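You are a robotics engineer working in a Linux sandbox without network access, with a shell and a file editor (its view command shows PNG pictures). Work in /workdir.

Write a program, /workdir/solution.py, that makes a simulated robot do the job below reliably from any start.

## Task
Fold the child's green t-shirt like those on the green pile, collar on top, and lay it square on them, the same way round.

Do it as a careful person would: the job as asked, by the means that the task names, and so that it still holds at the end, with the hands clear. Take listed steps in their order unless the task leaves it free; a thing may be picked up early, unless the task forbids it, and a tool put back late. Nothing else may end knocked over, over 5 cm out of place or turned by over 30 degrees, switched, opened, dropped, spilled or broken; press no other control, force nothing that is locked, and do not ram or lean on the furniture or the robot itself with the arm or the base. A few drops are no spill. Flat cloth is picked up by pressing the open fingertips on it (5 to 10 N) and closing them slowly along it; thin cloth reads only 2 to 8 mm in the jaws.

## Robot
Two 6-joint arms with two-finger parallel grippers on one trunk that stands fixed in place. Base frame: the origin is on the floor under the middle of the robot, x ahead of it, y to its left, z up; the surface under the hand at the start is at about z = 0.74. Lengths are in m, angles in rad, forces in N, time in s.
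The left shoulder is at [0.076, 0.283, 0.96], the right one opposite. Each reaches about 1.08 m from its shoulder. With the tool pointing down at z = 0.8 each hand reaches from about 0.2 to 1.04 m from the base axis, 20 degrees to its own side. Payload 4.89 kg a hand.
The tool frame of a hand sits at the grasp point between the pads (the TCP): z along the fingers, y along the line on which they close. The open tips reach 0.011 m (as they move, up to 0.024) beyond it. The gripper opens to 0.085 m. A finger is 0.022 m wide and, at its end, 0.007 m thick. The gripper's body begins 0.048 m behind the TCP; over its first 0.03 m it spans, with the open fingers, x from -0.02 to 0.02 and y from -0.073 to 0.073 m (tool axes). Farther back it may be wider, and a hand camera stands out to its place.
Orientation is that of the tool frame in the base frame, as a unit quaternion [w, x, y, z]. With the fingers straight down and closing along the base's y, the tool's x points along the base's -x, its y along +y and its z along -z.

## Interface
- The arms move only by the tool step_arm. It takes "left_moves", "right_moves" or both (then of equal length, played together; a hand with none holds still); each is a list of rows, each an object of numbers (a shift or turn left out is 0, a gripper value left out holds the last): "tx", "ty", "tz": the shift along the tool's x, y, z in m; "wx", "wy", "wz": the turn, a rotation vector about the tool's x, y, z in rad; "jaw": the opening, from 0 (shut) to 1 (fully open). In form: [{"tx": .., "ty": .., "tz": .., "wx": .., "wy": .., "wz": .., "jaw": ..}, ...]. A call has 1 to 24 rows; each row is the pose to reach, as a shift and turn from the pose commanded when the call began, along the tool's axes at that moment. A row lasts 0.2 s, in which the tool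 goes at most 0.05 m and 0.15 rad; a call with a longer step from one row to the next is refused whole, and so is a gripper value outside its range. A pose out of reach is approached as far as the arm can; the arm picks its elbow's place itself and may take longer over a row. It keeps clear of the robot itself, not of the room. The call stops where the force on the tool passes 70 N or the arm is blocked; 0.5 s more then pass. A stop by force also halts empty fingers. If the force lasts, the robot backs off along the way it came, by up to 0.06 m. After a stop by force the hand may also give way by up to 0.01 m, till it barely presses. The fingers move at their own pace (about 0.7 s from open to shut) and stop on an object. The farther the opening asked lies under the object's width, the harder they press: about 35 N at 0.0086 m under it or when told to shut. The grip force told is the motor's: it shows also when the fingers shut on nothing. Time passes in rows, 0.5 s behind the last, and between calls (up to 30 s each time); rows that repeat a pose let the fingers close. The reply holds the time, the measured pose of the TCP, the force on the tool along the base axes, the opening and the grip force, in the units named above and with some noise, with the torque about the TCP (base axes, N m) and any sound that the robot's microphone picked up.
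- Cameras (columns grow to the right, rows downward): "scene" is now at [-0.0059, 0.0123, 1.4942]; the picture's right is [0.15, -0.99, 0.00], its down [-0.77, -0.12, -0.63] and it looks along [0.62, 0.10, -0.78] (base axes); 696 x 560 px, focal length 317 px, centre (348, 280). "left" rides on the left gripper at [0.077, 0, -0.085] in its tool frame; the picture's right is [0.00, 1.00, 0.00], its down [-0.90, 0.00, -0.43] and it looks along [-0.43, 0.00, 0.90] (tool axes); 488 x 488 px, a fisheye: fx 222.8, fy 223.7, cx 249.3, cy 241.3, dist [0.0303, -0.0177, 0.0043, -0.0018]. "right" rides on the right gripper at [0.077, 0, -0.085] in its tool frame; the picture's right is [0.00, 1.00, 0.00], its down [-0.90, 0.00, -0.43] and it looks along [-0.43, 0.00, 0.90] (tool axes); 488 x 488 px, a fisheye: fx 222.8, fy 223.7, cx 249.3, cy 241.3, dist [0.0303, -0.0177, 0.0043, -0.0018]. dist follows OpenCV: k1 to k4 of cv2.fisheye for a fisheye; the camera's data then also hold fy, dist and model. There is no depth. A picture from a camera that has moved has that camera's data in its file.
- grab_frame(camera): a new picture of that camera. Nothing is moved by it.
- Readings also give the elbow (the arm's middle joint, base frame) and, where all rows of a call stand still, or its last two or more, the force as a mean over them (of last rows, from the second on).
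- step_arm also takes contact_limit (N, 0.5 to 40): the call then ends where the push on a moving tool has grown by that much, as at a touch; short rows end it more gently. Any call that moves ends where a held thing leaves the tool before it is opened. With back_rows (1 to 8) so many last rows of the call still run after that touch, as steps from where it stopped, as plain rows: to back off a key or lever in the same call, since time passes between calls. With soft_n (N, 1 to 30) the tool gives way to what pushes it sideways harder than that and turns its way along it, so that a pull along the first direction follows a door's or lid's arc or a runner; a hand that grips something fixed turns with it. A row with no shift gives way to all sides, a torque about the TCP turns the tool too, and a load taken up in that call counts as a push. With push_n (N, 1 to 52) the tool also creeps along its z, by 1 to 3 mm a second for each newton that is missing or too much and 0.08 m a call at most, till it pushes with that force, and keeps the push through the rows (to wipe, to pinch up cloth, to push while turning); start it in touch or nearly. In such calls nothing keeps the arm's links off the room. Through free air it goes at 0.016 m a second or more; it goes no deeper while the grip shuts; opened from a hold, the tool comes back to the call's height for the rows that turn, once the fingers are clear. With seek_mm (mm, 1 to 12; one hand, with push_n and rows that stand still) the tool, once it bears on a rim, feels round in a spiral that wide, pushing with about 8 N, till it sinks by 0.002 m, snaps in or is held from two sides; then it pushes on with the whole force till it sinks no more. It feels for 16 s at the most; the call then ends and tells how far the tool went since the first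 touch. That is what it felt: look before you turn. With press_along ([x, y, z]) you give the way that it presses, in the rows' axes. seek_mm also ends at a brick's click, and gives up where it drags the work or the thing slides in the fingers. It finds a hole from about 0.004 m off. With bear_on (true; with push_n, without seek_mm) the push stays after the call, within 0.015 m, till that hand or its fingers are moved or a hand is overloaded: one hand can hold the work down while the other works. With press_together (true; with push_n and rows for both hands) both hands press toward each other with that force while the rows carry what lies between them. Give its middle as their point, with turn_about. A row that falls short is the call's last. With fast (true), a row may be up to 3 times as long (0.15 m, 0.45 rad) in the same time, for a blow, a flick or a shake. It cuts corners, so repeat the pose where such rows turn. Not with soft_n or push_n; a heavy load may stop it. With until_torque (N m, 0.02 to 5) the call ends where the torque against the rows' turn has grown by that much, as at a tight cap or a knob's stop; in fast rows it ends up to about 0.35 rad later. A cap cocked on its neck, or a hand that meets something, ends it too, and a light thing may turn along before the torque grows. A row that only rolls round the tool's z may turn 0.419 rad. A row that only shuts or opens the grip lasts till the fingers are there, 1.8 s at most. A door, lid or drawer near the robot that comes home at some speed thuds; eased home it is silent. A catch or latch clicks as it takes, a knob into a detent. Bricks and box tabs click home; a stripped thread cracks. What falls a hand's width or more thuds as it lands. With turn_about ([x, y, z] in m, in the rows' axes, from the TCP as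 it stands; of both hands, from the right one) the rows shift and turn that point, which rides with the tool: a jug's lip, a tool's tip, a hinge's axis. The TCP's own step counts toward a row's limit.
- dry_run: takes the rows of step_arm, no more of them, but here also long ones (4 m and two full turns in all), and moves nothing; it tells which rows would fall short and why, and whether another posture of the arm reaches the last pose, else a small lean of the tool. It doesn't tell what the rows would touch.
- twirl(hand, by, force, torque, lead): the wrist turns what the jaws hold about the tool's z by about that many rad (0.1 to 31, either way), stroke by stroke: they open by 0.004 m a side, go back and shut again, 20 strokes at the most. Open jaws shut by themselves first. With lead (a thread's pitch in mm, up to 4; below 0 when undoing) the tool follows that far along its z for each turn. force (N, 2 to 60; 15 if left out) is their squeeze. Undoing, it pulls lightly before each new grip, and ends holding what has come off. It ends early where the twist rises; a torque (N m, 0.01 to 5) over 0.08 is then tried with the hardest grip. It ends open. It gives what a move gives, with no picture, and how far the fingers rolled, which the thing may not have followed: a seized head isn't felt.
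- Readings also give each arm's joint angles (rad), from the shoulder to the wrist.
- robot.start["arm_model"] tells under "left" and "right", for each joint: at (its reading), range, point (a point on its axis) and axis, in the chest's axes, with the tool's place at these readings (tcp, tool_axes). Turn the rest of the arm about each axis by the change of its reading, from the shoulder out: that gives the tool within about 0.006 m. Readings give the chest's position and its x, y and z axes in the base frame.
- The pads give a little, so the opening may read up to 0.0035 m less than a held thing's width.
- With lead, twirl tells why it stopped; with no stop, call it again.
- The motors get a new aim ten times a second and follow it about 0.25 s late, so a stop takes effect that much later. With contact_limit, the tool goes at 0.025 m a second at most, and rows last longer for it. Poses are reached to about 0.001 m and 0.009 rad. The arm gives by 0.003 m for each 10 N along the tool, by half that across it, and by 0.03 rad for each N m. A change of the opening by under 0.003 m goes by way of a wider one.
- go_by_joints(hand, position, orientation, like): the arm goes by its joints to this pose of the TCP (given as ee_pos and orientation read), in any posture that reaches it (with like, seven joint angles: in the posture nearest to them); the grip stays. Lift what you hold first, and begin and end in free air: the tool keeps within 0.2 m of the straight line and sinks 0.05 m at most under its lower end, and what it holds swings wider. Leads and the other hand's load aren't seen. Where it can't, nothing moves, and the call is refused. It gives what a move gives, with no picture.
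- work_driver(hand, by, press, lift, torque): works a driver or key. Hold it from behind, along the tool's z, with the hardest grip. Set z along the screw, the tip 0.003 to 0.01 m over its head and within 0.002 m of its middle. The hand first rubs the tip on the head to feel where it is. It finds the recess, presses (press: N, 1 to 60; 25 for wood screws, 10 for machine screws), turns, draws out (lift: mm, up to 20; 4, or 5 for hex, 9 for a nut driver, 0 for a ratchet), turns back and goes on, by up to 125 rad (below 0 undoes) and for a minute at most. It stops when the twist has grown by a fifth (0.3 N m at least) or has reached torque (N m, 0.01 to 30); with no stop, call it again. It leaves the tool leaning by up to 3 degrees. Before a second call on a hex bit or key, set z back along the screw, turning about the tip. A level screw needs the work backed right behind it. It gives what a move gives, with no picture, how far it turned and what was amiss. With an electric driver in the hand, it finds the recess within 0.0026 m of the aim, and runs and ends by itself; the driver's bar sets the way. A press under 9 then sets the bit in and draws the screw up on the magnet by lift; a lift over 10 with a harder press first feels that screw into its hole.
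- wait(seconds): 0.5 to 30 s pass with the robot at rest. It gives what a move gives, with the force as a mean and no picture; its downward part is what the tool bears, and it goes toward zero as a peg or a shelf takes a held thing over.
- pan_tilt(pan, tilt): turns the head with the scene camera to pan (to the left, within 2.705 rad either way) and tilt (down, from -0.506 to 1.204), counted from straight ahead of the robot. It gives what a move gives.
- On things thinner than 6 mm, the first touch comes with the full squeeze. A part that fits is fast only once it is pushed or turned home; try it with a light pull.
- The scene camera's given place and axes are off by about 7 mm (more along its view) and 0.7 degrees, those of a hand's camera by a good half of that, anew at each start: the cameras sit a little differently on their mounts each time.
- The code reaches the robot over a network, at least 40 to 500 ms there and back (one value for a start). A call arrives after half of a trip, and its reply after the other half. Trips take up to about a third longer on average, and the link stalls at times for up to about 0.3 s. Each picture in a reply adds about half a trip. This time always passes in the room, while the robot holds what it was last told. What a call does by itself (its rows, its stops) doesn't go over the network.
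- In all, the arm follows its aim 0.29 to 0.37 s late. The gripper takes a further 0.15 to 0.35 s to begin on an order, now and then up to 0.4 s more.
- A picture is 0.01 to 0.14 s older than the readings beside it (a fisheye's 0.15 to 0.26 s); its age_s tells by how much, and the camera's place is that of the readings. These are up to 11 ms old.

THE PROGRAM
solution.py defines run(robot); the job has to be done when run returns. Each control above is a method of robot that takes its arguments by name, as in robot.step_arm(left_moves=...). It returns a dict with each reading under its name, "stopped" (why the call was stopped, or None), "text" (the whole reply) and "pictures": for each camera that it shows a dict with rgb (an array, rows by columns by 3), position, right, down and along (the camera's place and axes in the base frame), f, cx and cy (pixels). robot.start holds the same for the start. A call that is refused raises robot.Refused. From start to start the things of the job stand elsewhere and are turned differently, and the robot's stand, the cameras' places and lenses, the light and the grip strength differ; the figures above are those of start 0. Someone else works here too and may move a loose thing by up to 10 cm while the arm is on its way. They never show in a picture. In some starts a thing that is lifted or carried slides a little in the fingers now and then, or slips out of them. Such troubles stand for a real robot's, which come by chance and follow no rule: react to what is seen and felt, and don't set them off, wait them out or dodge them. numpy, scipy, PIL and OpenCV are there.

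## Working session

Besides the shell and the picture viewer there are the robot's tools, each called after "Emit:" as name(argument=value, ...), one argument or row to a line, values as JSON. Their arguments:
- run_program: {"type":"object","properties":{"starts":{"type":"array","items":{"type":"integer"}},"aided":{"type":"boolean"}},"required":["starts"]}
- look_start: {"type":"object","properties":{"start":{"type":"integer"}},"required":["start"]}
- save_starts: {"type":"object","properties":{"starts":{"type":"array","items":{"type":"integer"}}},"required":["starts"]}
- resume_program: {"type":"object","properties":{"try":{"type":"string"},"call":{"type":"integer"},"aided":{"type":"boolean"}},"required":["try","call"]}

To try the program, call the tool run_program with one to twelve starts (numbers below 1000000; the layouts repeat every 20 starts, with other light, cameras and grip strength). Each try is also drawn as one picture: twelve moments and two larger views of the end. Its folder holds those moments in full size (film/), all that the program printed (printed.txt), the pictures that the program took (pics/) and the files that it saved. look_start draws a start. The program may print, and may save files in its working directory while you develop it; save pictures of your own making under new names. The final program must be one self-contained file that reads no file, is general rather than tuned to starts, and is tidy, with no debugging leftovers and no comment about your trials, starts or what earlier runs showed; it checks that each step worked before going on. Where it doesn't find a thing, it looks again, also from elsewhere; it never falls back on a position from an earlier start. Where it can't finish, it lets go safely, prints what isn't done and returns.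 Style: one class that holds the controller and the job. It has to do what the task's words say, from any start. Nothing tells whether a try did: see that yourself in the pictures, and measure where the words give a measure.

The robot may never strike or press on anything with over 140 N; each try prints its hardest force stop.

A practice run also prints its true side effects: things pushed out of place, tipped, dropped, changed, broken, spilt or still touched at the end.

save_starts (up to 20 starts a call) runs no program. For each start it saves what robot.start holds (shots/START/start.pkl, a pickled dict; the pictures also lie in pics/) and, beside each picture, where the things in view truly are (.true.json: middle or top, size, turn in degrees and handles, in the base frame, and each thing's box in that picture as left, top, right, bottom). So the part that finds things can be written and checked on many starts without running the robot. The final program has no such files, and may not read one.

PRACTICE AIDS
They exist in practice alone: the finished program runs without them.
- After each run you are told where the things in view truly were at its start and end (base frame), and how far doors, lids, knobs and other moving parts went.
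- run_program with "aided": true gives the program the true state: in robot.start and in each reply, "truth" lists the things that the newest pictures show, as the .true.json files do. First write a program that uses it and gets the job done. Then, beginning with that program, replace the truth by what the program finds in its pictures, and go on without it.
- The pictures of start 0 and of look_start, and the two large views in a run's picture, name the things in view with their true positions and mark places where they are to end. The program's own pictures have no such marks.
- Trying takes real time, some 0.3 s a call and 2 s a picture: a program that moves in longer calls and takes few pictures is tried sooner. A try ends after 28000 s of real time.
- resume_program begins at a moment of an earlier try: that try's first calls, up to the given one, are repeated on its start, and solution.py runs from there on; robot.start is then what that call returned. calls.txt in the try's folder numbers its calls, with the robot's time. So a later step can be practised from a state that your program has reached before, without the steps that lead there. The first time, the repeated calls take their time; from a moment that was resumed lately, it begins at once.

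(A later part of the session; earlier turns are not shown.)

```bash
cd /workdir && cat main.py && echo ------- && cat dev.py
```

```text
"""Fold a T-shirt that lies face up and lay it on the pile of folded ones.

Both hands pinch the shirt along a fold line, lift it until the cloth on either side hangs,
and lay it down so that one part ends beneath the other. That tucks each side under, and
then the lower half, which is laid straight onto the pile.

A place is (x, y, yaw) on the table. In the place of a shirt, u runs toward the collar and
v to the left. The flat shirt's place is the middle of its hem, the pile's is its centre.
"""
import itertools

import cv2
import numpy as np
from scipy import ndimage, optimize
from scipy.spatial.transform import Rotation

HANDS = ("left", "right")
SIGN = {"left": 1, "right": -1}
UP = np.array([0.0, 0.0, 1.0])

TABLE = 0.74                    # height of the table top
TIP = 0.024                     # shut fingertips beyond the TCP
CAMERA = np.array([0.077, 0.0, -0.085])     # hand camera in the tool frame
PINCH_JAW = 0.5                 # opening from which cloth is pinched
GATHER = 0.02                   # cloth that each finger sweeps up in a pinch
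PRESS = 7.0                     # push of the fingertips in a pinch
HELD = 0.0018                   # least opening with cloth in the jaws
ROLL = 0.008                    # a laid fold's edge lies so far inside its pinch line
FOLD_ALLOWANCE = 0.0
HALF_ALLOWANCE = 0.01
GRIP_INSET = 0.022

CELL = 0.002                    # grid of the top views
TABLE_GRID = np.stack(np.meshgrid(np.arange(0.1, 1.1, CELL), np.arange(-0.9, 0.7, CELL),
                                  indexing="ij"), -1)
SHIRT_GRID = np.stack(np.meshgrid(np.arange(-0.2, 0.65, CELL),
                                  np.arange(-200, 201) * CELL, indexing="ij"), -1)


class ShirtFolder:
    """The controller and the job. A step that cannot be done raises RuntimeError."""

    def __init__(self, robot):
        self.robot = robot
        self.state = robot.start
        self.shirt = None       # place of the shirt
        self.outline = None     # the flat shirt on SHIRT_GRID
        self.motif = None       # its print on SHIRT_GRID
        self.tucked = set()     # sides (+1 left, -1 right) that are folded under
        self.pile = None        # place of the pile
        self.pile_size = None   # its length and width
        self.pile_top = None    # height of its top
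        self.pile_shape = None  # its green part on SHIRT_GRID

    # ---------------------------------------------------------------- geometry

    @staticmethod
    def to_table(place, points):
        c, s = np.cos(place[2]), np.sin(place[2])
        return np.asarray(points) @ np.array([[c, s], [-s, c]]) + place[:2]

    @staticmethod
    def to_place(place, points):
        c, s = np.cos(place[2]), np.sin(place[2])
        return (np.asarray(points) - place[:2]) @ np.array([[c, -s], [s, c]])

    def spot(self, place, u, v, z):
        return np.append(self.to_table(place, (u, v)), z)

    @staticmethod
    def sample(image, grid, points):
        """Values of an image that lies on a grid, at these points; 0 outside it."""
        index = np.moveaxis((points - grid[0, 0]) / CELL, -1, 0)
        return ndimage.map_coordinates(np.asarray(image, np.float32), index, order=1)

    @staticmethod
    def depth_in(mask):
        """Distance from the edge of a mask, positive inside."""
        return CELL * (ndimage.distance_transform_edt(mask) - ndimage.distance_transform_edt(~mask))

    @staticmethod
    def pointing(yaw, pitch=0.0, splay=0.0, turn=0.0):
        """Fingers down and closing across the heading yaw + turn.

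        Pitch leans the wrist along the heading yaw, splay leans it to the left of that.
        """
        return (Rotation.from_euler("ZYX", [yaw, pitch, -splay])
                * Rotation.from_euler("z", turn) * Rotation.from_euler("y", np.pi))

    # ------------------------------------------------------------------ motion

    def pose(self, hand):
        w, x, y, z = self.state[hand + "_orientation"]
        return np.array(self.state[hand + "_ee_pos"]), Rotation.from_quat([x, y, z, w])

    def rows(self, paths, jaws=None):
        """Poses in the base frame as the rows of one call."""
        moves = {}
        for hand, poses in paths.items():
            origin, axes = self.pose(hand)
            moves[hand + "_moves"] = rows = []
            for i, (position, rotation) in enumerate(poses):
                values = (*axes.inv().apply(position - origin), *(axes.inv() * rotation).as_rotvec())
                rows.append(dict(zip(("tx", "ty", "tz", "wx", "wy", "wz"), map(float, values))))
                if jaws is not None:
                    rows[-1]["jaw"] = float(jaws[i])
        return moves

    def in_reach(self, paths):
        return "every row is in reach" in self.robot.dry_run(**self.rows(paths))["text"]

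    def move(self, paths, step=0.045, jaw=None):
        """Take the hands through their poses together. Tells whether they got to the end."""
        last = {hand: self.pose(hand) for hand in paths}
        fine = {hand: [] for hand in paths}
        for goals in zip(*paths.values()):
            legs = {hand: (goal[0] - last[hand][0], (last[hand][1].inv() * goal[1]).as_rotvec())
                    for hand, goal in zip(paths, goals)}
            count = max(max(np.linalg.norm(shift) / step, np.linalg.norm(turn) / 0.13)
                        for shift, turn in legs.values())
            for part in np.linspace(0, 1, int(count) + 2)[1:]:
                for hand, (shift, turn) in legs.items():
                    fine[hand].append((last[hand][0] + part * shift,
                                       last[hand][1] * Rotation.from_rotvec(part * turn)))
            last = dict(zip(paths, goals))
        total = len(next(iter(fine.values())))
        for chunk in np.array_split(np.arange(total), -(-total // 23)):
            settled = [*chunk, chunk[-1]]
            part = {hand: [poses[i] for i in settled] for hand, poses in fine.items()}
            jaws = None if jaw is None else [jaw] * len(settled)
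            self.state = self.robot.step_arm(**self.rows(part, jaws))
            if self.state["stopped"] or any(
                    np.linalg.norm(self.pose(hand)[0] - poses[-1][0]) > 0.012
                    for hand, poses in part.items()):
                return False
        return True

    def drawn_back(self, distance):
        poses = {hand: self.pose(hand) for hand in HANDS}
        return {hand: [(position - distance * rotation.apply(UP), rotation)]
                for hand, (position, rotation) in poses.items()}

    def holding(self):
        return [hand for hand in HANDS if HELD < self.state[hand + "_width"] < 0.018]

    def let_go(self):
        """Open just enough to free the cloth, and rise clear of it."""
        self.move(self.drawn_back(0.003), jaw=0.3)
        self.move(self.drawn_back(0.1), step=0.03)

    # ------------------------------------------------------------------ vision

    def picture(self, camera):
        return self.robot.grab_frame(camera=camera)["pictures"][camera]

    @staticmethod
    def top_view(picture, height=TABLE + 0.002):
        """A picture laid on a level plane: masks of green cloth, other bright things, all seen."""
        rays = np.dstack([TABLE_GRID, np.full(TABLE_GRID.shape[:2], height)]) - picture["position"]
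        x, y, z = (rays @ np.asarray(picture[axis]) for axis in ("right", "down", "along"))
        if picture.get("model") == "fisheye":
            radius = np.hypot(x, y) + 1e-9
            angle = np.minimum(np.arctan2(radius, z), 1.3)
            bent = angle * np.polyval([*picture["dist"][::-1], 1.0], angle ** 2)
            x, y = x * bent / radius, y * bent / radius
            fingers = y > 0.1 + 0.7 * np.maximum(np.abs(x) - 0.5, 0)
            seen = (angle < 1.1) & ~fingers
        else:
            seen = z > 0.05
            x, y = x / np.maximum(z, 0.05), y / np.maximum(z, 0.05)
        column = picture["cx"] + picture["f"] * x
        row = picture["cy"] + picture.get("fy", picture["f"]) * y
        rgb = cv2.GaussianBlur(np.asarray(picture["rgb"], np.float32), (0, 0), 0.7)
        seen &= (column > 1) & (column < rgb.shape[1] - 2) & (row > 1) & (row < rgb.shape[0] - 2)
        rgb = cv2.remap(rgb, column.astype(np.float32), row.astype(np.float32), cv2.INTER_LINEAR)
        level = rgb[..., 1] + 1.0
        red, blue = rgb[..., 0] / level, rgb[..., 2] / level
        wood = seen & (red > 1.05) & (blue < 0.8) & (level > 60)
        wood_red = np.median(red[wood]) if wood.any() else 1.2
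        wood_level = np.median(level[wood]) if wood.any() else 150.0
        cloth = seen & (red < 0.84 * wood_red) & (blue < 0.72) & (level > 12)
        cloth = ndimage.binary_opening(cloth, np.ones((2, 2)))
        other = seen & ~cloth & (level > 0.25 * wood_level)
        return {"cloth": cloth, "other": other, "seen": seen, "eye": np.asarray(picture["position"])}

    @staticmethod
    def pieces(cloth):
        """The separate pieces of cloth, largest first; those that barely touch are parted."""
        solid = ndimage.binary_fill_holes(ndimage.binary_closing(cloth, iterations=2))
        cores, count = ndimage.label(ndimage.distance_transform_edt(solid) * CELL > 0.03)
        if not count:
            return []
        distance, nearest = ndimage.distance_transform_edt(cores == 0, return_indices=True)
        owner = cores[tuple(nearest)] * (solid & (distance * CELL < 0.075))
        found = []
        for label in range(1, count + 1):
            parts, _ = ndimage.label(owner == label)
            found.append(parts == parts[cores == label][0])
        return sorted(found, key=np.sum, reverse=True)

    def piece_near(self, view, centre):
        found = [(np.linalg.norm(TABLE_GRID[piece].mean(0) - centre), i, piece)
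                 for i, piece in enumerate(self.pieces(view["cloth"]))]
        return min(found)[2] if found and min(found)[0] < 0.2 else None

    @staticmethod
    def print_on(view, piece):
        """The print on a piece of cloth, or None."""
        motif = ndimage.binary_erosion(piece, iterations=3) & ~view["cloth"]
        groups, count = ndimage.label(ndimage.binary_dilation(motif, iterations=4))
        if not count:
            return None
        motif &= groups == 1 + np.argmax(ndimage.sum(motif, groups, range(1, count + 1)))
        return motif if motif.sum() * CELL ** 2 > 0.001 else None

    @staticmethod
    def wholly_seen(view, piece):
        return view["seen"][ndimage.binary_dilation(piece, iterations=3)].all()

    def spot_things(self, pictures):
        """Rough centres of the shirt and of the pile, or None."""
        views = [self.top_view(picture) for picture in pictures]
        found = self.pieces(np.any([view["cloth"] for view in views], axis=0))
        white = np.any([view["other"] for view in views], axis=0)
        printed = [piece for piece in found
                   if (white & ndimage.binary_erosion(piece, iterations=10)).sum() * CELL ** 2 > 5e-4]
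        if len(printed) < 2 or printed[0].sum() * CELL ** 2 < 0.1:
            return None
        return [TABLE_GRID[piece].mean(0) for piece in printed[:2]]

    def search(self):
        """Rough centres of the shirt and of the pile, looking from elsewhere if need be."""
        found = self.spot_things(self.state["pictures"].values())
        for pan, spread in ((0.0, 0.3), (-0.4, 0.5), (0.4, 0.15)):
            if found:
                break
            self.move({hand: [(np.array([0.55, SIGN[hand] * spread, 1.15]), self.pointing(0))]
                       for hand in HANDS}, jaw=1)
            self.state = self.robot.pan_tilt(pan=pan, tilt=0.95)
            found = self.spot_things([self.picture(camera) for camera in ("scene", *HANDS)])
        if not found:
            raise RuntimeError("the flat shirt and the pile were not both found")
        return found

    def look_over(self, targets):
        """Put the hands' cameras over these points of the table."""
        for tilt in (0.0, 0.25, 0.5, -0.25):
            paths = {}
            for hand, (centre, distance) in targets.items():
                rotation = self.pointing(0, pitch=-tilt)
                eye = np.append(centre, TABLE) - rotation.apply(UP) * distance
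                paths[hand] = [(eye - rotation.apply(CAMERA), rotation)]
            if self.in_reach(paths) and self.move(paths, jaw=1):
                return
        raise RuntimeError("no pose was found from which to look")

    def learn_shirt(self, view, centre):
        """Take place, outline and print from a view of the flat shirt."""
        piece = self.piece_near(view, centre)
        motif = None if piece is None else self.print_on(view, piece)
        if motif is None or not self.wholly_seen(view, piece):
            return False
        points = TABLE_GRID[piece][::7]
        middle = points.mean(0)

        def lopsided(yaw):
            place = np.append(middle, yaw)
            mirrored = self.to_table(place, self.to_place(place, points) * (1, -1))
            return 1 - self.sample(piece, TABLE_GRID, mirrored).mean()

        toward = TABLE_GRID[motif].mean(0) - middle
        yaw = min(np.arctan2(toward[1], toward[0]) + np.arange(-0.4, 0.4, 0.004), key=lopsided)
        if lopsided(yaw) > 0.04:
            return False
        place = np.append(middle, yaw)
        u, v = self.to_place(place, TABLE_GRID[piece]).T
        self.shirt = np.append(self.to_table(place, (u[np.abs(v) < 0.03].min(), 0)), yaw)
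        cells = self.to_table(self.shirt, SHIRT_GRID)
        outline = self.sample(piece, TABLE_GRID, cells)
        self.outline = outline + outline[:, ::-1] > 1
        self.motif = self.sample(motif, TABLE_GRID, cells) > 0.5
        return True

    def measure_pile(self, pictures, centre):
        """Take the pile's height from the parallax of its print, then its place and size."""
        height = TABLE + 0.04
        for _ in range(2):
            views = [self.top_view(picture, height) for picture in pictures]
            found = [self.piece_near(view, centre) for view in views]
            if any(piece is None or not self.wholly_seen(view, piece)
                   for view, piece in zip(views, found)):
                return False
            motifs = [self.print_on(view, piece) for view, piece in zip(views, found)]
            if any(motif is None for motif in motifs):
                return False
            middles = [TABLE_GRID[motif].mean(0) for motif in motifs]
            base, gap = views[1]["eye"][:2] - views[0]["eye"][:2], middles[1] - middles[0]
            along = gap @ base / (base @ base)
            height += (views[0]["eye"][2] - height) * along / (along - 1)
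            if np.linalg.norm(gap - along * base) > 0.005 or not 0.005 < height - TABLE < 0.15:
                return False
        piece, middle = found[0] & found[1], np.mean(middles, axis=0)
        toward = TABLE_GRID[piece].mean(0) - middle
        _, _, angle = cv2.minAreaRect(TABLE_GRID[motifs[0] | motifs[1]].astype(np.float32))
< truncated lines 306-317 >
...uess at which a shape on SHIRT_GRID best covers the green."""
        green = np.mean([view["cloth"] * 1.0 - view["other"] for view in views], axis=0) * where
        depth = self.depth_in(shape)
        band = np.abs(depth) < 0.012
        pivot = SHIRT_GRID[shape].mean(0)
        points, signs = SHIRT_GRID[band] - pivot, np.sign(depth[band])
        start = np.append(self.to_table(guess, pivot), guess[2])

        rough = ndimage.gaussian_filter(green, 2.5)
        shifts = np.mgrid[-0.13:0.131:0.01, -0.13:0.131:0.01].reshape(2, -1).T
        every = max(1, len(points) // 600)
        best = (-np.inf, start)
        for turn in np.arange(-0.45, 0.46, 0.05):
            laid = self.to_table(start + (0, 0, turn), points[::every])
            scores = self.sample(rough, TABLE_GRID, laid + shifts[:, None]) @ signs[::every]
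            if scores.max() > best[0]:
                best = (scores.max(), start + (*shifts[scores.argmax()], turn))

        fine = ndimage.gaussian_filter(green, 1.0).astype(np.float32)
        place = optimize.minimize(
            lambda at: -self.sample(fine, TABLE_GRID, self.to_table(at, points)) @ signs / len(signs),
            best[1], method="Nelder-Mead",
            options={"initial_simplex": best[1] + np.vstack([np.zeros(3), np.diag([0.005, 0.005, 0.03])]),
                     "xatol": 3e-4, "fatol": 1e-4}).x
        return np.append(self.to_table(place, -pivot), place[2])

    def fold_line(self):
        """How far from the shirt's middle its sides are pinched."""
        return self.pile_size[1] / 2 + FOLD_ALLOWANCE

    def shape(self, tucked):
        """The shirt from above with these sides folded under, on SHIRT_GRID."""
        shape = self.outline.copy()
        for side in tucked:
            shape &= side * SHIRT_GRID[..., 1] < self.fold_line() - ROLL
        return shape

    def top_edge(self, v):
        """Distance from the hem to the top edge of the flat shirt."""
        return SHIRT_GRID[..., 0][self.outline & (np.abs(SHIRT_GRID[..., 1] - v) < CELL)].max()

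    def misfit(self, piece, shape, place):
        """Area by which a piece of cloth and a shape at this place clearly differ."""
        lying = self.sample(piece, TABLE_GRID, self.to_table(place, SHIRT_GRID)) > 0.5
        depth = self.depth_in(shape)
        return ((lying & (depth < -0.015)) | (~lying & (depth > 0.015))).sum() * CELL ** 2

    def shirt_centre(self):
        return self.to_table(self.shirt, SHIRT_GRID[self.outline].mean(0))

    def first_look(self):
        """Learn the flat shirt and the pile from above."""
        shirt, pile = self.search()
        for _ in range(4):
            self.look_over({"left": (shirt, 0.46), "right": (pile + (0, 0.06), 0.38)})
            view, first = self.top_view(self.picture("left")), self.picture("right")
            self.look_over({"right": (pile - (0, 0.06), 0.38)})
            if (self.learn_shirt(view, shirt)
                    and self.measure_pile([first, self.picture("right")], pile)):
                return
            self.state["pictures"] = {camera: self.picture(camera) for camera in ("scene", *HANDS)}
            shirt, pile = self.search()
        raise RuntimeError("the flat shirt and the pile could not be made out")

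    def survey(self):
        """Find where the shirt lies and which sides are under. Tells whether it lies neatly."""
        centre = self.shirt_centre()
        for _ in range(3):
            self.look_over({"left": (centre, 0.46), "right": (self.pile[:2], 0.38)})
            view = self.top_view(self.picture("left"))
            piece = self.piece_near(view, centre)
            if piece is None:
                centre = self.search()[0]
            elif self.wholly_seen(view, piece):
                break
            else:
                centre = TABLE_GRID[piece].mean(0)
        else:
            raise RuntimeError("the shirt is not in view")
        guess = self.shirt + (*(TABLE_GRID[piece].mean(0) - self.shirt_centre()), 0)
        readings = []
        for tucked in ((), (1,), (-1,), (1, -1)):
            shape = self.shape(tucked)
            place = self.fit([view], shape & ~self.motif, guess)
            readings.append((self.misfit(piece, shape, place), tucked, place))
        fault, tucked, self.shirt = min(readings, key=lambda reading: reading[0])
        self.tucked = set(tucked)
        self.pile = self.fit([self.top_view(self.picture("right"), self.pile_top)],
                             self.pile_shape, self.pile)
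        return fault < 0.001

    def shirt_still_there(self):
        """Whether the hands, down on the shirt, see it where it was surveyed."""
        depth = self.depth_in(self.shape(self.tucked))
        plain = self.depth_in(self.motif) < -0.03
        off_pile = np.any(np.abs(self.to_place(self.pile, TABLE_GRID)) > self.pile_size / 2 + 0.02, -1)
        fault = 0
        for hand in HANDS:
            view = self.top_view(self.picture(hand))
            eye = view["eye"]
            near = np.linalg.norm(TABLE_GRID - eye[:2], axis=-1) < 0.27
            added = TABLE_GRID[view["cloth"] & near & off_pile]
            hidden = [self.sample(depth + 1, SHIRT_GRID, self.to_place(
                self.shirt, eye[:2] + (added - eye[:2]) * (1 - rise / (eye[2] - TABLE)))) - 1
                for rise in (0, 0.012, 0.024)]
            fault += (np.max(hidden, axis=0) < -0.012).sum()
            gone = self.to_place(self.shirt, TABLE_GRID[view["other"] & near])
            fault += (self.sample(depth * plain, SHIRT_GRID, gone) > 0.015).sum()
        return fault * CELL ** 2 < 0.0006

    # --------------------------------------------------------------------- job

    def approach(self, grips):
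        """The way down to the table at these points, with the hands so turned."""
        return {hand: [(point + height * UP, rotation) for height in (0.13, 0.03)]
                for hand, (point, rotation) in grips.items()}

    def pinch(self, grips, sweep):
        """Pinch up the cloth with both hands, which move by sweep as they shut."""
        if self.move(self.approach(grips), jaw=PINCH_JAW):
            for _ in range(3):
                self.state = self.robot.step_arm(left_moves=[{}] * 5, right_moves=[{}] * 5, push_n=PRESS)
                if all(self.state[hand + "_force"][2] > 0.4 * PRESS for hand in HANDS):
                    break
            if self.shirt_still_there():
                parts = np.minimum(np.arange(1, 9) / 7, 1)
                paths = {hand: [(self.pose(hand)[0] + part * sweep, self.pose(hand)[1]) for part in parts]
                         for hand in HANDS}
                self.state = self.robot.step_arm(**self.rows(paths, PINCH_JAW * (1 - parts)), push_n=PRESS)
                if len(self.holding()) == 2:
                    return True
        self.let_go()
        return False

    def tuck(self, side):
        """Fold one side under. The hands end where they pinched, so the rest is not dragged."""
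        line = self.fold_line()
        swing = 2 * line - 0.023
        stations = ((0.045, 0.04), (0.55 * swing, 0.1), (swing, 0.15), (swing - 0.005, 0.13),
                    (0.07, 0.038), (GATHER, 0.009))
        ends = (self.top_edge(line) - 0.028, 0.025)
        order = HANDS if self.to_table(self.shirt, (ends[0], side * 0.03))[1] > 0 else HANDS[::-1]
        for lean, hands in itertools.product((0.0, 0.2, 0.35), (order, order[::-1])):
            grips, paths, trial = {}, {}, {}
            for hand, u, pitch in zip(hands, ends, (-lean, 0.0)):
                rotation = self.pointing(self.shirt[2], pitch)
                u += TIP * np.sin(pitch)
                grips[hand] = (self.spot(self.shirt, u, side * line, TABLE), rotation)
                paths[hand] = [(self.spot(self.shirt, u, side * (line - inward), TABLE + TIP + rise), rotation)
                               for inward, rise in stations]
                spare = self.spot(self.shirt, 0.02 * (hand == hands[0]), 0, 0) - self.spot(self.shirt, 0, 0, 0)
                trial[hand] = [(position + spare, rotation)
                               for position, _ in self.approach(grips)[hand] + paths[hand]]
            if self.in_reach(trial):
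                break
        else:
            raise RuntimeError("a side of the shirt is out of reach")
        sweep = self.spot(self.shirt, 0, -side * GATHER, 0) - self.spot(self.shirt, 0, 0, 0)
        if self.pinch(grips, sweep):
            self.move(paths, step=0.025, jaw=0)
            self.let_go()

    def ridge(self, place, u, height, pitch=0.0, splay=0.0):
        """Poses of both hands on a fold across the shirt, with the fingertips at u and height."""
        poses = {}
        for hand in HANDS:
            rotation = self.pointing(place[2], pitch, splay * (hand == "left"), -SIGN[hand] * np.pi / 2)
            tip = self.spot(place, u, SIGN[hand] * (self.fold_line() - ROLL - GRIP_INSET), height)
            poses[hand] = (tip - TIP * rotation.apply(UP), rotation)
        return poses

    @staticmethod
    def chain(*stations):
        return {hand: [station[hand] for station in stations] for hand in HANDS}

    def plan_drape(self, hang):
        """Stations from hanging over the pile's far edge to lying at its near edge."""
        far, near, top = self.pile_size[0] / 2 - 0.012, 0.016 - self.pile_size[0] / 2, self.pile_top
        for lean in ((0, 0), (-0.25, 0), (-0.45, 0), (-0.45, 0.15), (-0.6, 0.15), (-0.6, 0.3), (-0.7, 0.45)):
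            if self.in_reach(self.chain(self.ridge(self.pile, far + 0.025, top + hang + 0.045, *lean))):
                break
        else:
            return None
        first = [self.ridge(self.pile, far, top + hang + rise, *lean) for rise in (0.045, 0.0)]
        for pitch, splay in itertools.product((0, 0.18, 0.35, 0.5, 0.65), (0, 0.2)):
            last = [self.ridge(self.pile, near + 0.035, top + 0.035, pitch, splay),
                    self.ridge(self.pile, near, top + 0.018, pitch, splay)]
            spare = self.ridge(self.pile, near - 0.008, top + 0.018, pitch, splay)
            clear = self.ridge(self.pile, near + 0.1 * np.sin(pitch), top + 0.12, pitch, splay)
            if self.in_reach(self.chain(*first, *last, spare, clear)):
                return first + last
        return None

    def pile_moved(self):
        """Look past the hanging shirt at the pile, and take its new place if it has one."""
        views = [self.top_view(self.picture(hand), self.pile_top) for hand in HANDS]
        hands = self.to_place(self.pile, self.pose("left")[0][:2])[0]
        before = self.to_place(self.pile, TABLE_GRID)[..., 0] < hands - 0.06
        place = self.fit(views, self.pile_shape, self.pile, before)
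        if np.linalg.norm(place[:2] - self.pile[:2]) < 0.012 and abs(place[2] - self.pile[2]) < 0.08:
            return False
        self.pile = place
        return True

    def stack(self):
        """Lift the narrow shirt across its middle and lay it on the pile, lower half beneath."""
        length = SHIRT_GRID[..., 0][self.outline].max()
        line = length - self.pile_size[0] - HALF_ALLOWANCE
        hang = line - 0.016
        grips = {hand: (position - TIP * UP, rotation)
                 for hand, (position, rotation) in self.ridge(self.shirt, line, TABLE).items()}
        sweep = self.spot(self.shirt, 0.001, 0, 0) - self.spot(self.shirt, 0, 0, 0)
        if not self.pinch(grips, sweep):
            return False
        self.move(self.chain(self.ridge(self.shirt, line, self.pile_top + hang + 0.045)), step=0.03, jaw=0)
        for _ in range(3):
            stations = self.plan_drape(hang)
            if stations is None:
                raise RuntimeError("the pile is out of reach")
            self.move(self.chain(stations[0]), step=0.03, jaw=0)
            if not self.pile_moved():
                break
        self.move(self.chain(*stations[1:]), step=0.02, jaw=0)
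        self.let_go()
        return True

    def run(self):
        self.first_look()
        for attempt in range(8):
            if attempt and not self.survey():
                print("messy")
            if len(self.tucked) < 2:
                self.tuck(-1 if 1 in self.tucked else 1)
            elif self.stack():
                break
        self.move({"left": [(np.array([0.5, 0.1, 1.05]), self.pointing(0))], "right": self.drawn_back(0.05)["right"]})
        self.look_over({"right": (self.pile[:2], 0.38)})
        self.picture("right")


def run(robot):
    ShirtFolder(robot).run()
-------


# ---- practice logging (not part of the final program)
import time as _time
np.set_printoptions(precision=4, suppress=True, linewidth=200)
class _Spy:
    def __init__(self, robot):
        self.r = robot; self.start = robot.start; self.Refused = robot.Refused; self.t0 = _time.time(); self.n = 0; self.last = {}
    def __getattr__(self, name):
        f = getattr(self.r, name)
        def call(**kw):
            s = f(**kw); self.n += 1
            ex = [l for l in s["text"].split("\n") if not l.startswith(("left_", "right_", "chest", "head", "time_s", "left joints", "right joints"))]
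            if name == "dry_run":
                print("   #%d dry" % self.n, " / ".join(e[:110] for e in ex))
            elif name == "grab_frame":
                print("   #%d pic" % self.n, kw["camera"])
                for t in s.get("truth", []):
                    if t["name"] == "green t-shirt": d = (t["centre"], t["own_corners"], t["neck"], t["top_z"])
                    elif t["name"].startswith("folded") and t["centre"][2] > 0.76: d = (t["centre"], t["yaw"])
                    else: continue
                    if self.last.get(t["name"]) != d: print("      truth", t["name"], *d)
                    self.last[t["name"]] = d
            else:
                print("   #%d %s t=%.1f real=%.0f" % (self.n, name[:4], s["time_s"], _time.time() - self.t0), s["stopped"] or "",
                      *["| %s %s Fz%.1f w%.4f g%.0f" % (h[0], np.round(s[h + "_ee_pos"], 3), s[h + "_force"][2], s[h + "_width"], s[h + "_grasp_force"]) for h in HANDS], ex or "", flush=True)
            return s
        return call
def _wrap(name):
    f = getattr(ShirtFolder, name)
    def g(self, *a, **k):
        if name in _STEPS: print(">>", name, [x for x in a if isinstance(x, (int, float, str))])
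        r = f(self, *a, **k)
        print("<<", name, "->", r if isinstance(r, (bool, float, np.floating, np.bool_, type(None), np.ndarray)) and np.size(r) < 9 else "...",
              *(["shirt", self.shirt, self.tucked, "pile", self.pile, self.pile_size, self.pile_top] if name in _STEPS else []), flush=True)
        return r
    setattr(ShirtFolder, name, g)
_STEPS = ("first_look", "survey", "tuck", "stack", "spread", "inspect")
for _n in _STEPS + ("misfit", "fit", "shirt_still_there", "pile_moved", "pinch", "learn_shirt", "measure_pile"):
    if hasattr(ShirtFolder, _n): _wrap(_n)
_run = run
def run(robot):
    _run(_Spy(robot))
```

```bash
cd /workdir && ls runs | tail -5; cat runs/009_start5/printed.txt | cut -c1-260 | head -150; cat tv.py mont.py geo.py
```

```text
006_start0
007_start0
008_start0
009_start12
009_start5
>> first_look []
   #1 dry every row is in reach
   #2 step t=2.6 real=2  | l [0.659 0.01  1.112] Fz0.3 w0.0853 g0 | r [ 0.58  -0.398  1.034] Fz1.0 w0.0854 g0 
   #3 pic left
      truth green t-shirt [0.587, 0.008, 0.742] [[0.347, 0.163, 0.742], [0.364, -0.17, 0.742], [0.714, -0.238, 0.743], [0.689, 0.266, 0.743]] [0.79, 0.019, 0.742] 0.748
      truth folded green t-shirt [0.5, -0.45, 0.771] -89.0
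   #4 pic right
   #5 dry every row is in reach
   #6 step t=5.1 real=15  | l [0.659 0.01  1.112] Fz0.0 w0.0853 g0 | r [ 0.577 -0.52   1.037] Fz-0.9 w0.0854 g0 
<< learn_shirt -> True
   #7 pic right
<< measure_pile -> True
<< first_look -> None shirt [ 0.3584 -0.0052  0.0505] set() pile [ 0.494  -0.4498  0.0392] [0.2128 0.1787] 0.7737563521277183
>> tuck [1]
   #8 dry every row is in reach
   #9 step t=10.8 real=27  | l [0.752 0.103 0.774] Fz-0.3 w0.0428 g0 | r [0.382 0.084 0.768] Fz1.0 w0.0423 g0 
   #10 step t=12.7 real=35  | l [0.752 0.103 0.764] Fz9.6 w0.0430 g1 | r [0.382 0.084 0.764] Fz7.4 w0.0428 g1 
   #11 pic left
      truth green t-shirt [0.587, 0.008, 0.742] [[0.347, 0.163, 0.742], [0.364, -0.17, 0.742], [0.714, -0.238, 0.742], [0.689, 0.266, 0.743]] [0.79, 0.019, 0.742] 0.748
   #12 pic right
<< shirt_still_there -> True
   #13 step t=16.6 real=77  | l [0.753 0.084 0.766] Fz7.0 w0.0038 g29 | r [0.384 0.066 0.767] Fz7.6 w0.0039 g29 
<< pinch -> True
   #14 step t=21.2 real=141  | l [0.752 0.082 0.77 ] Fz2.8 w0.0038 g28 | r [0.379 0.063 0.773] Fz1.4 w0.0037 g29 
   #15 step t=23.2 real=152  | l [0.751 0.083 0.771] Fz0.4 w0.0253 g0 | r [0.379 0.064 0.774] Fz-0.4 w0.0256 g0 
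   #16 step t=25.1 real=160  | l [0.751 0.086 0.873] Fz0.7 w0.0253 g0 | r [0.38  0.065 0.874] Fz0.0 w0.0256 g0 
<< tuck -> None shirt [ 0.3584 -0.0052  0.0505] set() pile [ 0.494  -0.4498  0.0392] [0.2128 0.1787] 0.7737563521277183
>> survey []
   #17 dry every row is in reach
   #18 step t=28.9 real=163  | l [0.66  0.005 1.114] Fz-0.2 w0.0847 g0 | r [ 0.569 -0.449  1.033] Fz-0.5 w0.0852 g0 
   #19 pic left
      truth green t-shirt [0.589, -0.024, 0.745] [[0.355, 0.016, 0.742], [0.364, -0.16, 0.743], [0.714, -0.232, 0.743], [0.7, 0.001, 0.741]] [0.787, 0.014, 0.742] 0.766
<< fit -> [0.3583 0.0033 0.0418]
<< misfit -> 0.036115999999999995
<< fit -> [0.3583 0.0001 0.0428]
<< misfit -> 0.0
<< fit -> [ 0.3633 -0.0843  0.0527]
<< misfit -> 0.013568
<< fit -> [ 0.3584 -0.0031  0.0456]
<< misfit -> 0.034544
   #20 pic right
<< fit -> [ 0.4937 -0.45    0.0364]
<< survey -> True shirt [0.3583 0.0001 0.0428] {1} pile [ 0.4937 -0.45    0.0364] [0.2128 0.1787] 0.7737563521277183
>> tuck [-1]
   #21 dry every row is in reach
   #22 step t=35.7 real=183  | l [ 0.386 -0.088  0.772] Fz0.5 w0.0431 g0 | r [ 0.761 -0.073  0.773] Fz-0.6 w0.0433 g0 
   #23 step t=38.5 real=198  | l [ 0.386 -0.088  0.764] Fz8.7 w0.0435 g2 | r [ 0.761 -0.073  0.764] Fz9.8 w0.0433 g2 
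   #24 pic left
      truth green t-shirt [0.589, -0.024, 0.745] [[0.355, 0.016, 0.742], [0.364, -0.159, 0.745], [0.714, -0.232, 0.743], [0.7, 0.001, 0.741]] [0.787, 0.014, 0.742] 0.766
   #25 pic right
<< shirt_still_there -> True
   #26 step t=41.7 real=230  | l [ 0.386 -0.069  0.767] Fz6.6 w0.0031 g29 | r [ 0.761 -0.054  0.766] Fz6.9 w0.0035 g29 
<< pinch -> True
   #27 step t=46.4 real=265  | l [ 0.387 -0.066  0.77 ] Fz5.5 w0.0031 g29 | r [ 0.757 -0.049  0.771] Fz1.7 w0.0035 g29 
   #28 step t=48.3 real=276  | l [ 0.386 -0.067  0.772] Fz-0.4 w0.0253 g0 | r [ 0.757 -0.05   0.773] Fz0.2 w0.0257 g0 
   #29 step t=50.2 real=285  | l [ 0.387 -0.069  0.87 ] Fz-0.8 w0.0253 g0 | r [ 0.76  -0.05   0.874] Fz0.5 w0.0257 g0 
<< tuck -> None shirt [0.3583 0.0001 0.0428] {1} pile [ 0.4937 -0.45    0.0364] [0.2128 0.1787] 0.7737563521277183
>> survey []
   #30 dry every row is in reach
   #31 step t=53.6 real=287  | l [0.659 0.01  1.118] Fz-0.5 w0.0856 g0 | r [ 0.571 -0.452  1.036] Fz0.6 w0.0851 g0 
   #32 pic left
      truth green t-shirt [0.587, 0.012, 0.749] [[0.355, 0.016, 0.742], [0.366, -0.032, 0.742], [0.71, 0.029, 0.745], [0.7, -0.001, 0.741]] [0.783, 0.026, 0.754] 0.771
<< fit -> [0.3566 0.0001 0.0712]
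<< misfit -> 0.06792
<< fit -> [0.356  0.0042 0.0312]
<< misfit -> 0.033692
<< fit -> [0.3564 0.0005 0.0489]
<< misfit -> 0.034192
<< fit -> [0.3561 0.0031 0.0344]
<< misfit -> 0.0
   #33 pic right
<< fit -> [ 0.4941 -0.45    0.0361]
<< survey -> True shirt [0.3561 0.0031 0.0344] {1, -1} pile [ 0.4941 -0.45    0.0361] [0.2128 0.1787] 0.7737563521277183
>> stack []
   #34 step t=60.5 real=312  | l [0.572 0.07  0.77 ] Fz1.2 w0.0423 g0 | r [ 0.577 -0.05   0.768] Fz-0.2 w0.0424 g0 
   #35 step t=62.4 real=327  | l [0.572 0.07  0.766] Fz5.5 w0.0423 g0 | r [ 0.577 -0.049  0.766] Fz7.8 w0.0428 g0 
   #36 pic left
      truth green t-shirt [0.588, 0.012, 0.748] [[0.357, 0.017, 0.742], [0.367, -0.031, 0.742], [0.709, 0.029, 0.745], [0.7, -0.001, 0.741]] [0.783, 0.026, 0.754] 0.77
   #37 pic right
<< shirt_still_there -> True
   #38 step t=71.0 real=426  | l [0.573 0.07  0.768] Fz7.4 w0.0088 g9 | r [ 0.579 -0.049  0.769] Fz7.6 w0.0084 g9 
<< pinch -> True
   #39 step t=74.0 real=454  | l [0.577 0.069 1.043] Fz0.8 w0.0074 g7 | r [ 0.577 -0.048  1.042] Fz-0.3 w0.0071 g5 
   #40 dry left hand would fall short: row 1 (row 1: joint 3 at its end (1 is at the shoulder); short by 0.134 m and 0.0 
   #41 dry left hand would fall short: row 1 (row 1: joint 3 at its end (1 is at the shoulder); short by 0.09 m and 0.035
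   #42 dry left hand would fall short: row 1 (row 1: joint 3 at its end (1 is at the shoulder); short by 0.052 m and 0.05
   #43 dry left hand would fall short: row 1 (row 1: joint 3 at its end (1 is at the shoulder); short by 0.008 m and 0.0 
   #44 dry every row is in reach
   #45 dry every row is in reach
   #46 step t=79.4 real=492  | l [ 0.57  -0.382  1.042] Fz-0.3 w0.0074 g6 | r [ 0.577 -0.51   1.042] Fz0.3 w0.0068 g4 
   #47 pic left
      truth green t-shirt [0.594, -0.443, 0.928] [[0.584, -0.417, 0.813], [0.596, -0.514, 0.816], [0.599, -0.417, 0.876], [0.578, -0.451, 0.869]] [0.609, -0.431, 0.828] 1.036
   #48 pic right
      truth green t-shirt [0.594, -0.443, 0.928] [[0.584, -0.417, 0.813], [0.598, -0.514, 0.816], [0.601, -0.417, 0.876], [0.579, -0.451, 0.869]] [0.611, -0.431, 0.828] 1.037
<< fit -> [ 0.497  -0.4499  0.0411]
<< pile_moved -> False
   #49 step t=84.8 real=551  | l [ 0.402 -0.396  0.818] Fz3.1 w0.0077 g6 | r [ 0.404 -0.511  0.817] Fz2.8 w0.0071 g5 
   #50 step t=86.7 real=571  | l [ 0.402 -0.396  0.82 ] Fz1.4 w0.0254 g0 | r [ 0.404 -0.511  0.819] Fz-0.4 w0.0252 g0 
   #51 step t=88.6 real=578  | l [ 0.4   -0.396  0.921] Fz0.3 w0.0254 g0 | r [ 0.405 -0.507  0.918] Fz-0.2 w0.0252 g0 
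<< stack -> True shirt [0.3561 0.0031 0.0344] {1, -1} pile [ 0.4941 -0.45    0.0361] [0.2128 0.1787] 0.7737563521277183
   #52 step t=92.1 real=580  | l [0.501 0.102 1.048] Fz0.2 w0.0254 g0 | r [ 0.406 -0.51   0.968] Fz0.0 w0.0252 g0 
   #53 dry every row is in reach
   #54 step t=95.9 real=584  | l [0.501 0.102 1.048] Fz-1.3 w0.0254 g0 | r [ 0.571 -0.45   1.035] Fz-0.6 w0.0848 g0 
   #55 pic right
      truth green t-shirt [0.489, -0.446, 0.799] [[0.581, -0.414, 0.789], [0.557, -0.508, 0.787], [0.552, -0.42, 0.806], [0.539, -0.453, 0.786]] [0.593, -0.435, 0.783] 0.822
import sys, geo, cv2, numpy as np
from PIL import Image
# usage: out z x0 x1 y0 y1 res files...
out=sys.argv[1]; z,x0,x1,y0,y1,res=map(float,sys.argv[2:8]); ims=[]
for f in sys.argv[8:]:
    im=geo.top(geo.load(f),z,x0,x1,y0,y1,res).copy()
    for x in np.arange(np.ceil(x0*20)/20,x1,0.05):
        r=int(round((x1-x)/res)); cv2.line(im,(0,r),(12,r),(0,0,255),1); cv2.putText(im,'%.2f'%x,(13,r+4),0,0.35,(0,0,255))
        for y in np.arange(np.ceil(y0*20)/20,y1,0.05):
            cv2.circle(im,(int(round((y1-y)/res)),r),1,(255,0,0),-1)
    for y in np.arange(np.ceil(y0*20)/20,y1,0.05):
        c=int(round((y1-y)/res)); cv2.putText(im,'%.2f'%y,(c-12,12),0,0.35,(0,0,255))
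    cv2.putText(im,f.split('/')[1]+' '+f.split('/')[-1],(40,im.shape[0]-6),0,0.4,(255,255,0))
    ims.append(im)
n=max(1,min(len(ims),1900//ims[0].shape[1]))
while len(ims)%n: ims.append(np.zeros_like(ims[0]))
Image.fromarray(np.vstack([np.hstack(ims[i:i+n]) for i in range(0,len(ims),n)])).save(out)
import sys, glob
from PIL import Image, ImageDraw
def mont(files, out, cols=4, size=488):
    n=len(files); rows=(n+cols-1)//cols
    W=Image.new('RGB',(cols*size,rows*size))
    for i,f in enumerate(files):
        im=Image.open(f).convert('RGB'); im.thumbnail((size,size)); ImageDraw.Draw(im).text((3,3),'/'.join(f.split('/')[-3:]),fill='yellow')
        W.paste(im,((i%cols)*size,(i//cols)*size))
    W.save(out)
if __name__=='__main__':
    mont(sys.argv[4:], sys.argv[1], int(sys.argv[2]), int(sys.argv[3]))
import numpy as np, cv2
def project(p, P):
    d = P - np.asarray(p['position'])
    x, y, z = d @ np.asarray(p['right']), d @ np.asarray(p['down']), d @ np.asarray(p['along'])
    if p.get('model') == 'fisheye':
        r = np.hypot(x, y) + 1e-12
        th = np.arctan2(r, z); k = p['dist']
        td = th * (1 + k[0]*th**2 + k[1]*th**4 + k[2]*th**6 + k[3]*th**8)
        u, v = p['cx'] + p['f']*td*x/r, p['cy'] + p['fy']*td*y/r
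        bad = th > 1.2
    else:
        u, v = p['cx'] + p['f']*x/z, p['cy'] + p['f']*y/z
        bad = z < 0.01
    return np.where(bad, -99, u), np.where(bad, -99, v)
def top(p, z=0.742, x0=0.25, x1=1.0, y0=-0.65, y1=0.5, res=0.001):
    xs = np.arange(x1, x0, -res); ys = np.arange(y1, y0, -res)
    X, Y = np.meshgrid(xs, ys, indexing='ij')
    u, v = project(p, np.stack([X, Y, np.full_like(X, z)], -1))
    return cv2.remap(np.ascontiguousarray(p['rgb']), u.astype('f4'), v.astype('f4'), cv2.INTER_CUBIC)
def load(png):
    import json
    from PIL import Image
    p = json.load(open(png[:-4] + '.json')); p['rgb'] = np.array(Image.open(png).convert('RGB')); return p
```

```bash
cd /workdir && sed -n 300,322p main.py; ls runs/009_start5 runs/009_start5/pics runs/009_start12/pics; python3 tv.py /tmp/a.png 0.80 0.3 0.7 -0.65 -0.25 0.0006 $(ls runs/009_start5/pics/*right.png | tail -1) $(ls runs/009_start5/pics/*right.png | sed -n 2p)
```

```text
            if np.linalg.norm(gap - along * base) > 0.005 or not 0.005 < height - TABLE < 0.15:
                return False
        piece, middle = found[0] & found[1], np.mean(middles, axis=0)
        toward = TABLE_GRID[piece].mean(0) - middle
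        _, _, angle = cv2.minAreaRect(TABLE_GRID[motifs[0] | motifs[1]].astype(np.float32))
        yaw = max(np.radians(angle) + np.pi / 2 * np.arange(-3, 3),
                  key=lambda a: toward @ (np.cos(a), np.sin(a)) - 1e-6 * abs(a))
        local = self.to_place(np.append(middle, yaw), TABLE_GRID[piece])
        low, high = np.percentile(local, (0.1, 99.9), axis=0)
        self.pile = np.append(self.to_table(np.append(middle, yaw), (low + high) / 2), yaw)
        self.pile_size, self.pile_top = high - low + 2 * CELL, height
        self.pile_shape = self.sample(piece & views[0]["cloth"], TABLE_GRID,
                                      self.to_table(self.pile, SHIRT_GRID)) > 0.5
        return True

    def fit(self, views, shape, guess, where=True):
        """The place near the guess at which a shape on SHIRT_GRID best covers the green."""
        green = np.mean([view["cloth"] * 1.0 - view["other"] for view in views], axis=0) * where
        depth = self.depth_in(shape)
        band = np.abs(depth) < 0.012
        pivot = SHIRT_GRID[shape].mean(0)
        points, signs = SHIRT_GRID[band] - pivot, np.sign(depth[band])
        start = np.append(self.to_table(guess, pivot), guess[2])
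runs/009_start12/pics:
000_left.json
000_left.png
000_right.json
000_right.png
000_scene.json
000_scene.png
003_left.json
003_left.png
004_right.json
004_right.png
008_right.json
008_right.png
013_left.json
013_left.png
014_right.json
014_right.png
024_left.json
024_left.png
025_right.json
025_right.png
030_left.json
030_left.png
031_right.json
031_right.png
041_left.json
041_left.png
042_right.json
042_right.png
046_left.json
046_left.png
047_right.json
047_right.png
060_left.json
060_left.png
061_right.json
061_right.png

runs/009_start5:
calls.txt
film
film.png
pics
printed.txt
solution.py

runs/009_start5/pics:
000_left.json
000_left.png
000_right.json
000_right.png
000_scene.json
000_scene.png
003_left.json
003_left.png
004_right.json
004_right.png
008_right.json
008_right.png
013_left.json
013_left.png
014_right.json
014_right.png
024_left.json
024_left.png
025_right.json
025_right.png
030_left.json
030_left.png
031_right.json
031_right.png
041_left.json
041_left.png
042_right.json
042_right.png
046_left.json
046_left.png
047_right.json
047_right.png
059_left.json
059_left.png
060_right.json
060_right.png
069_right.json
069_right.png
```

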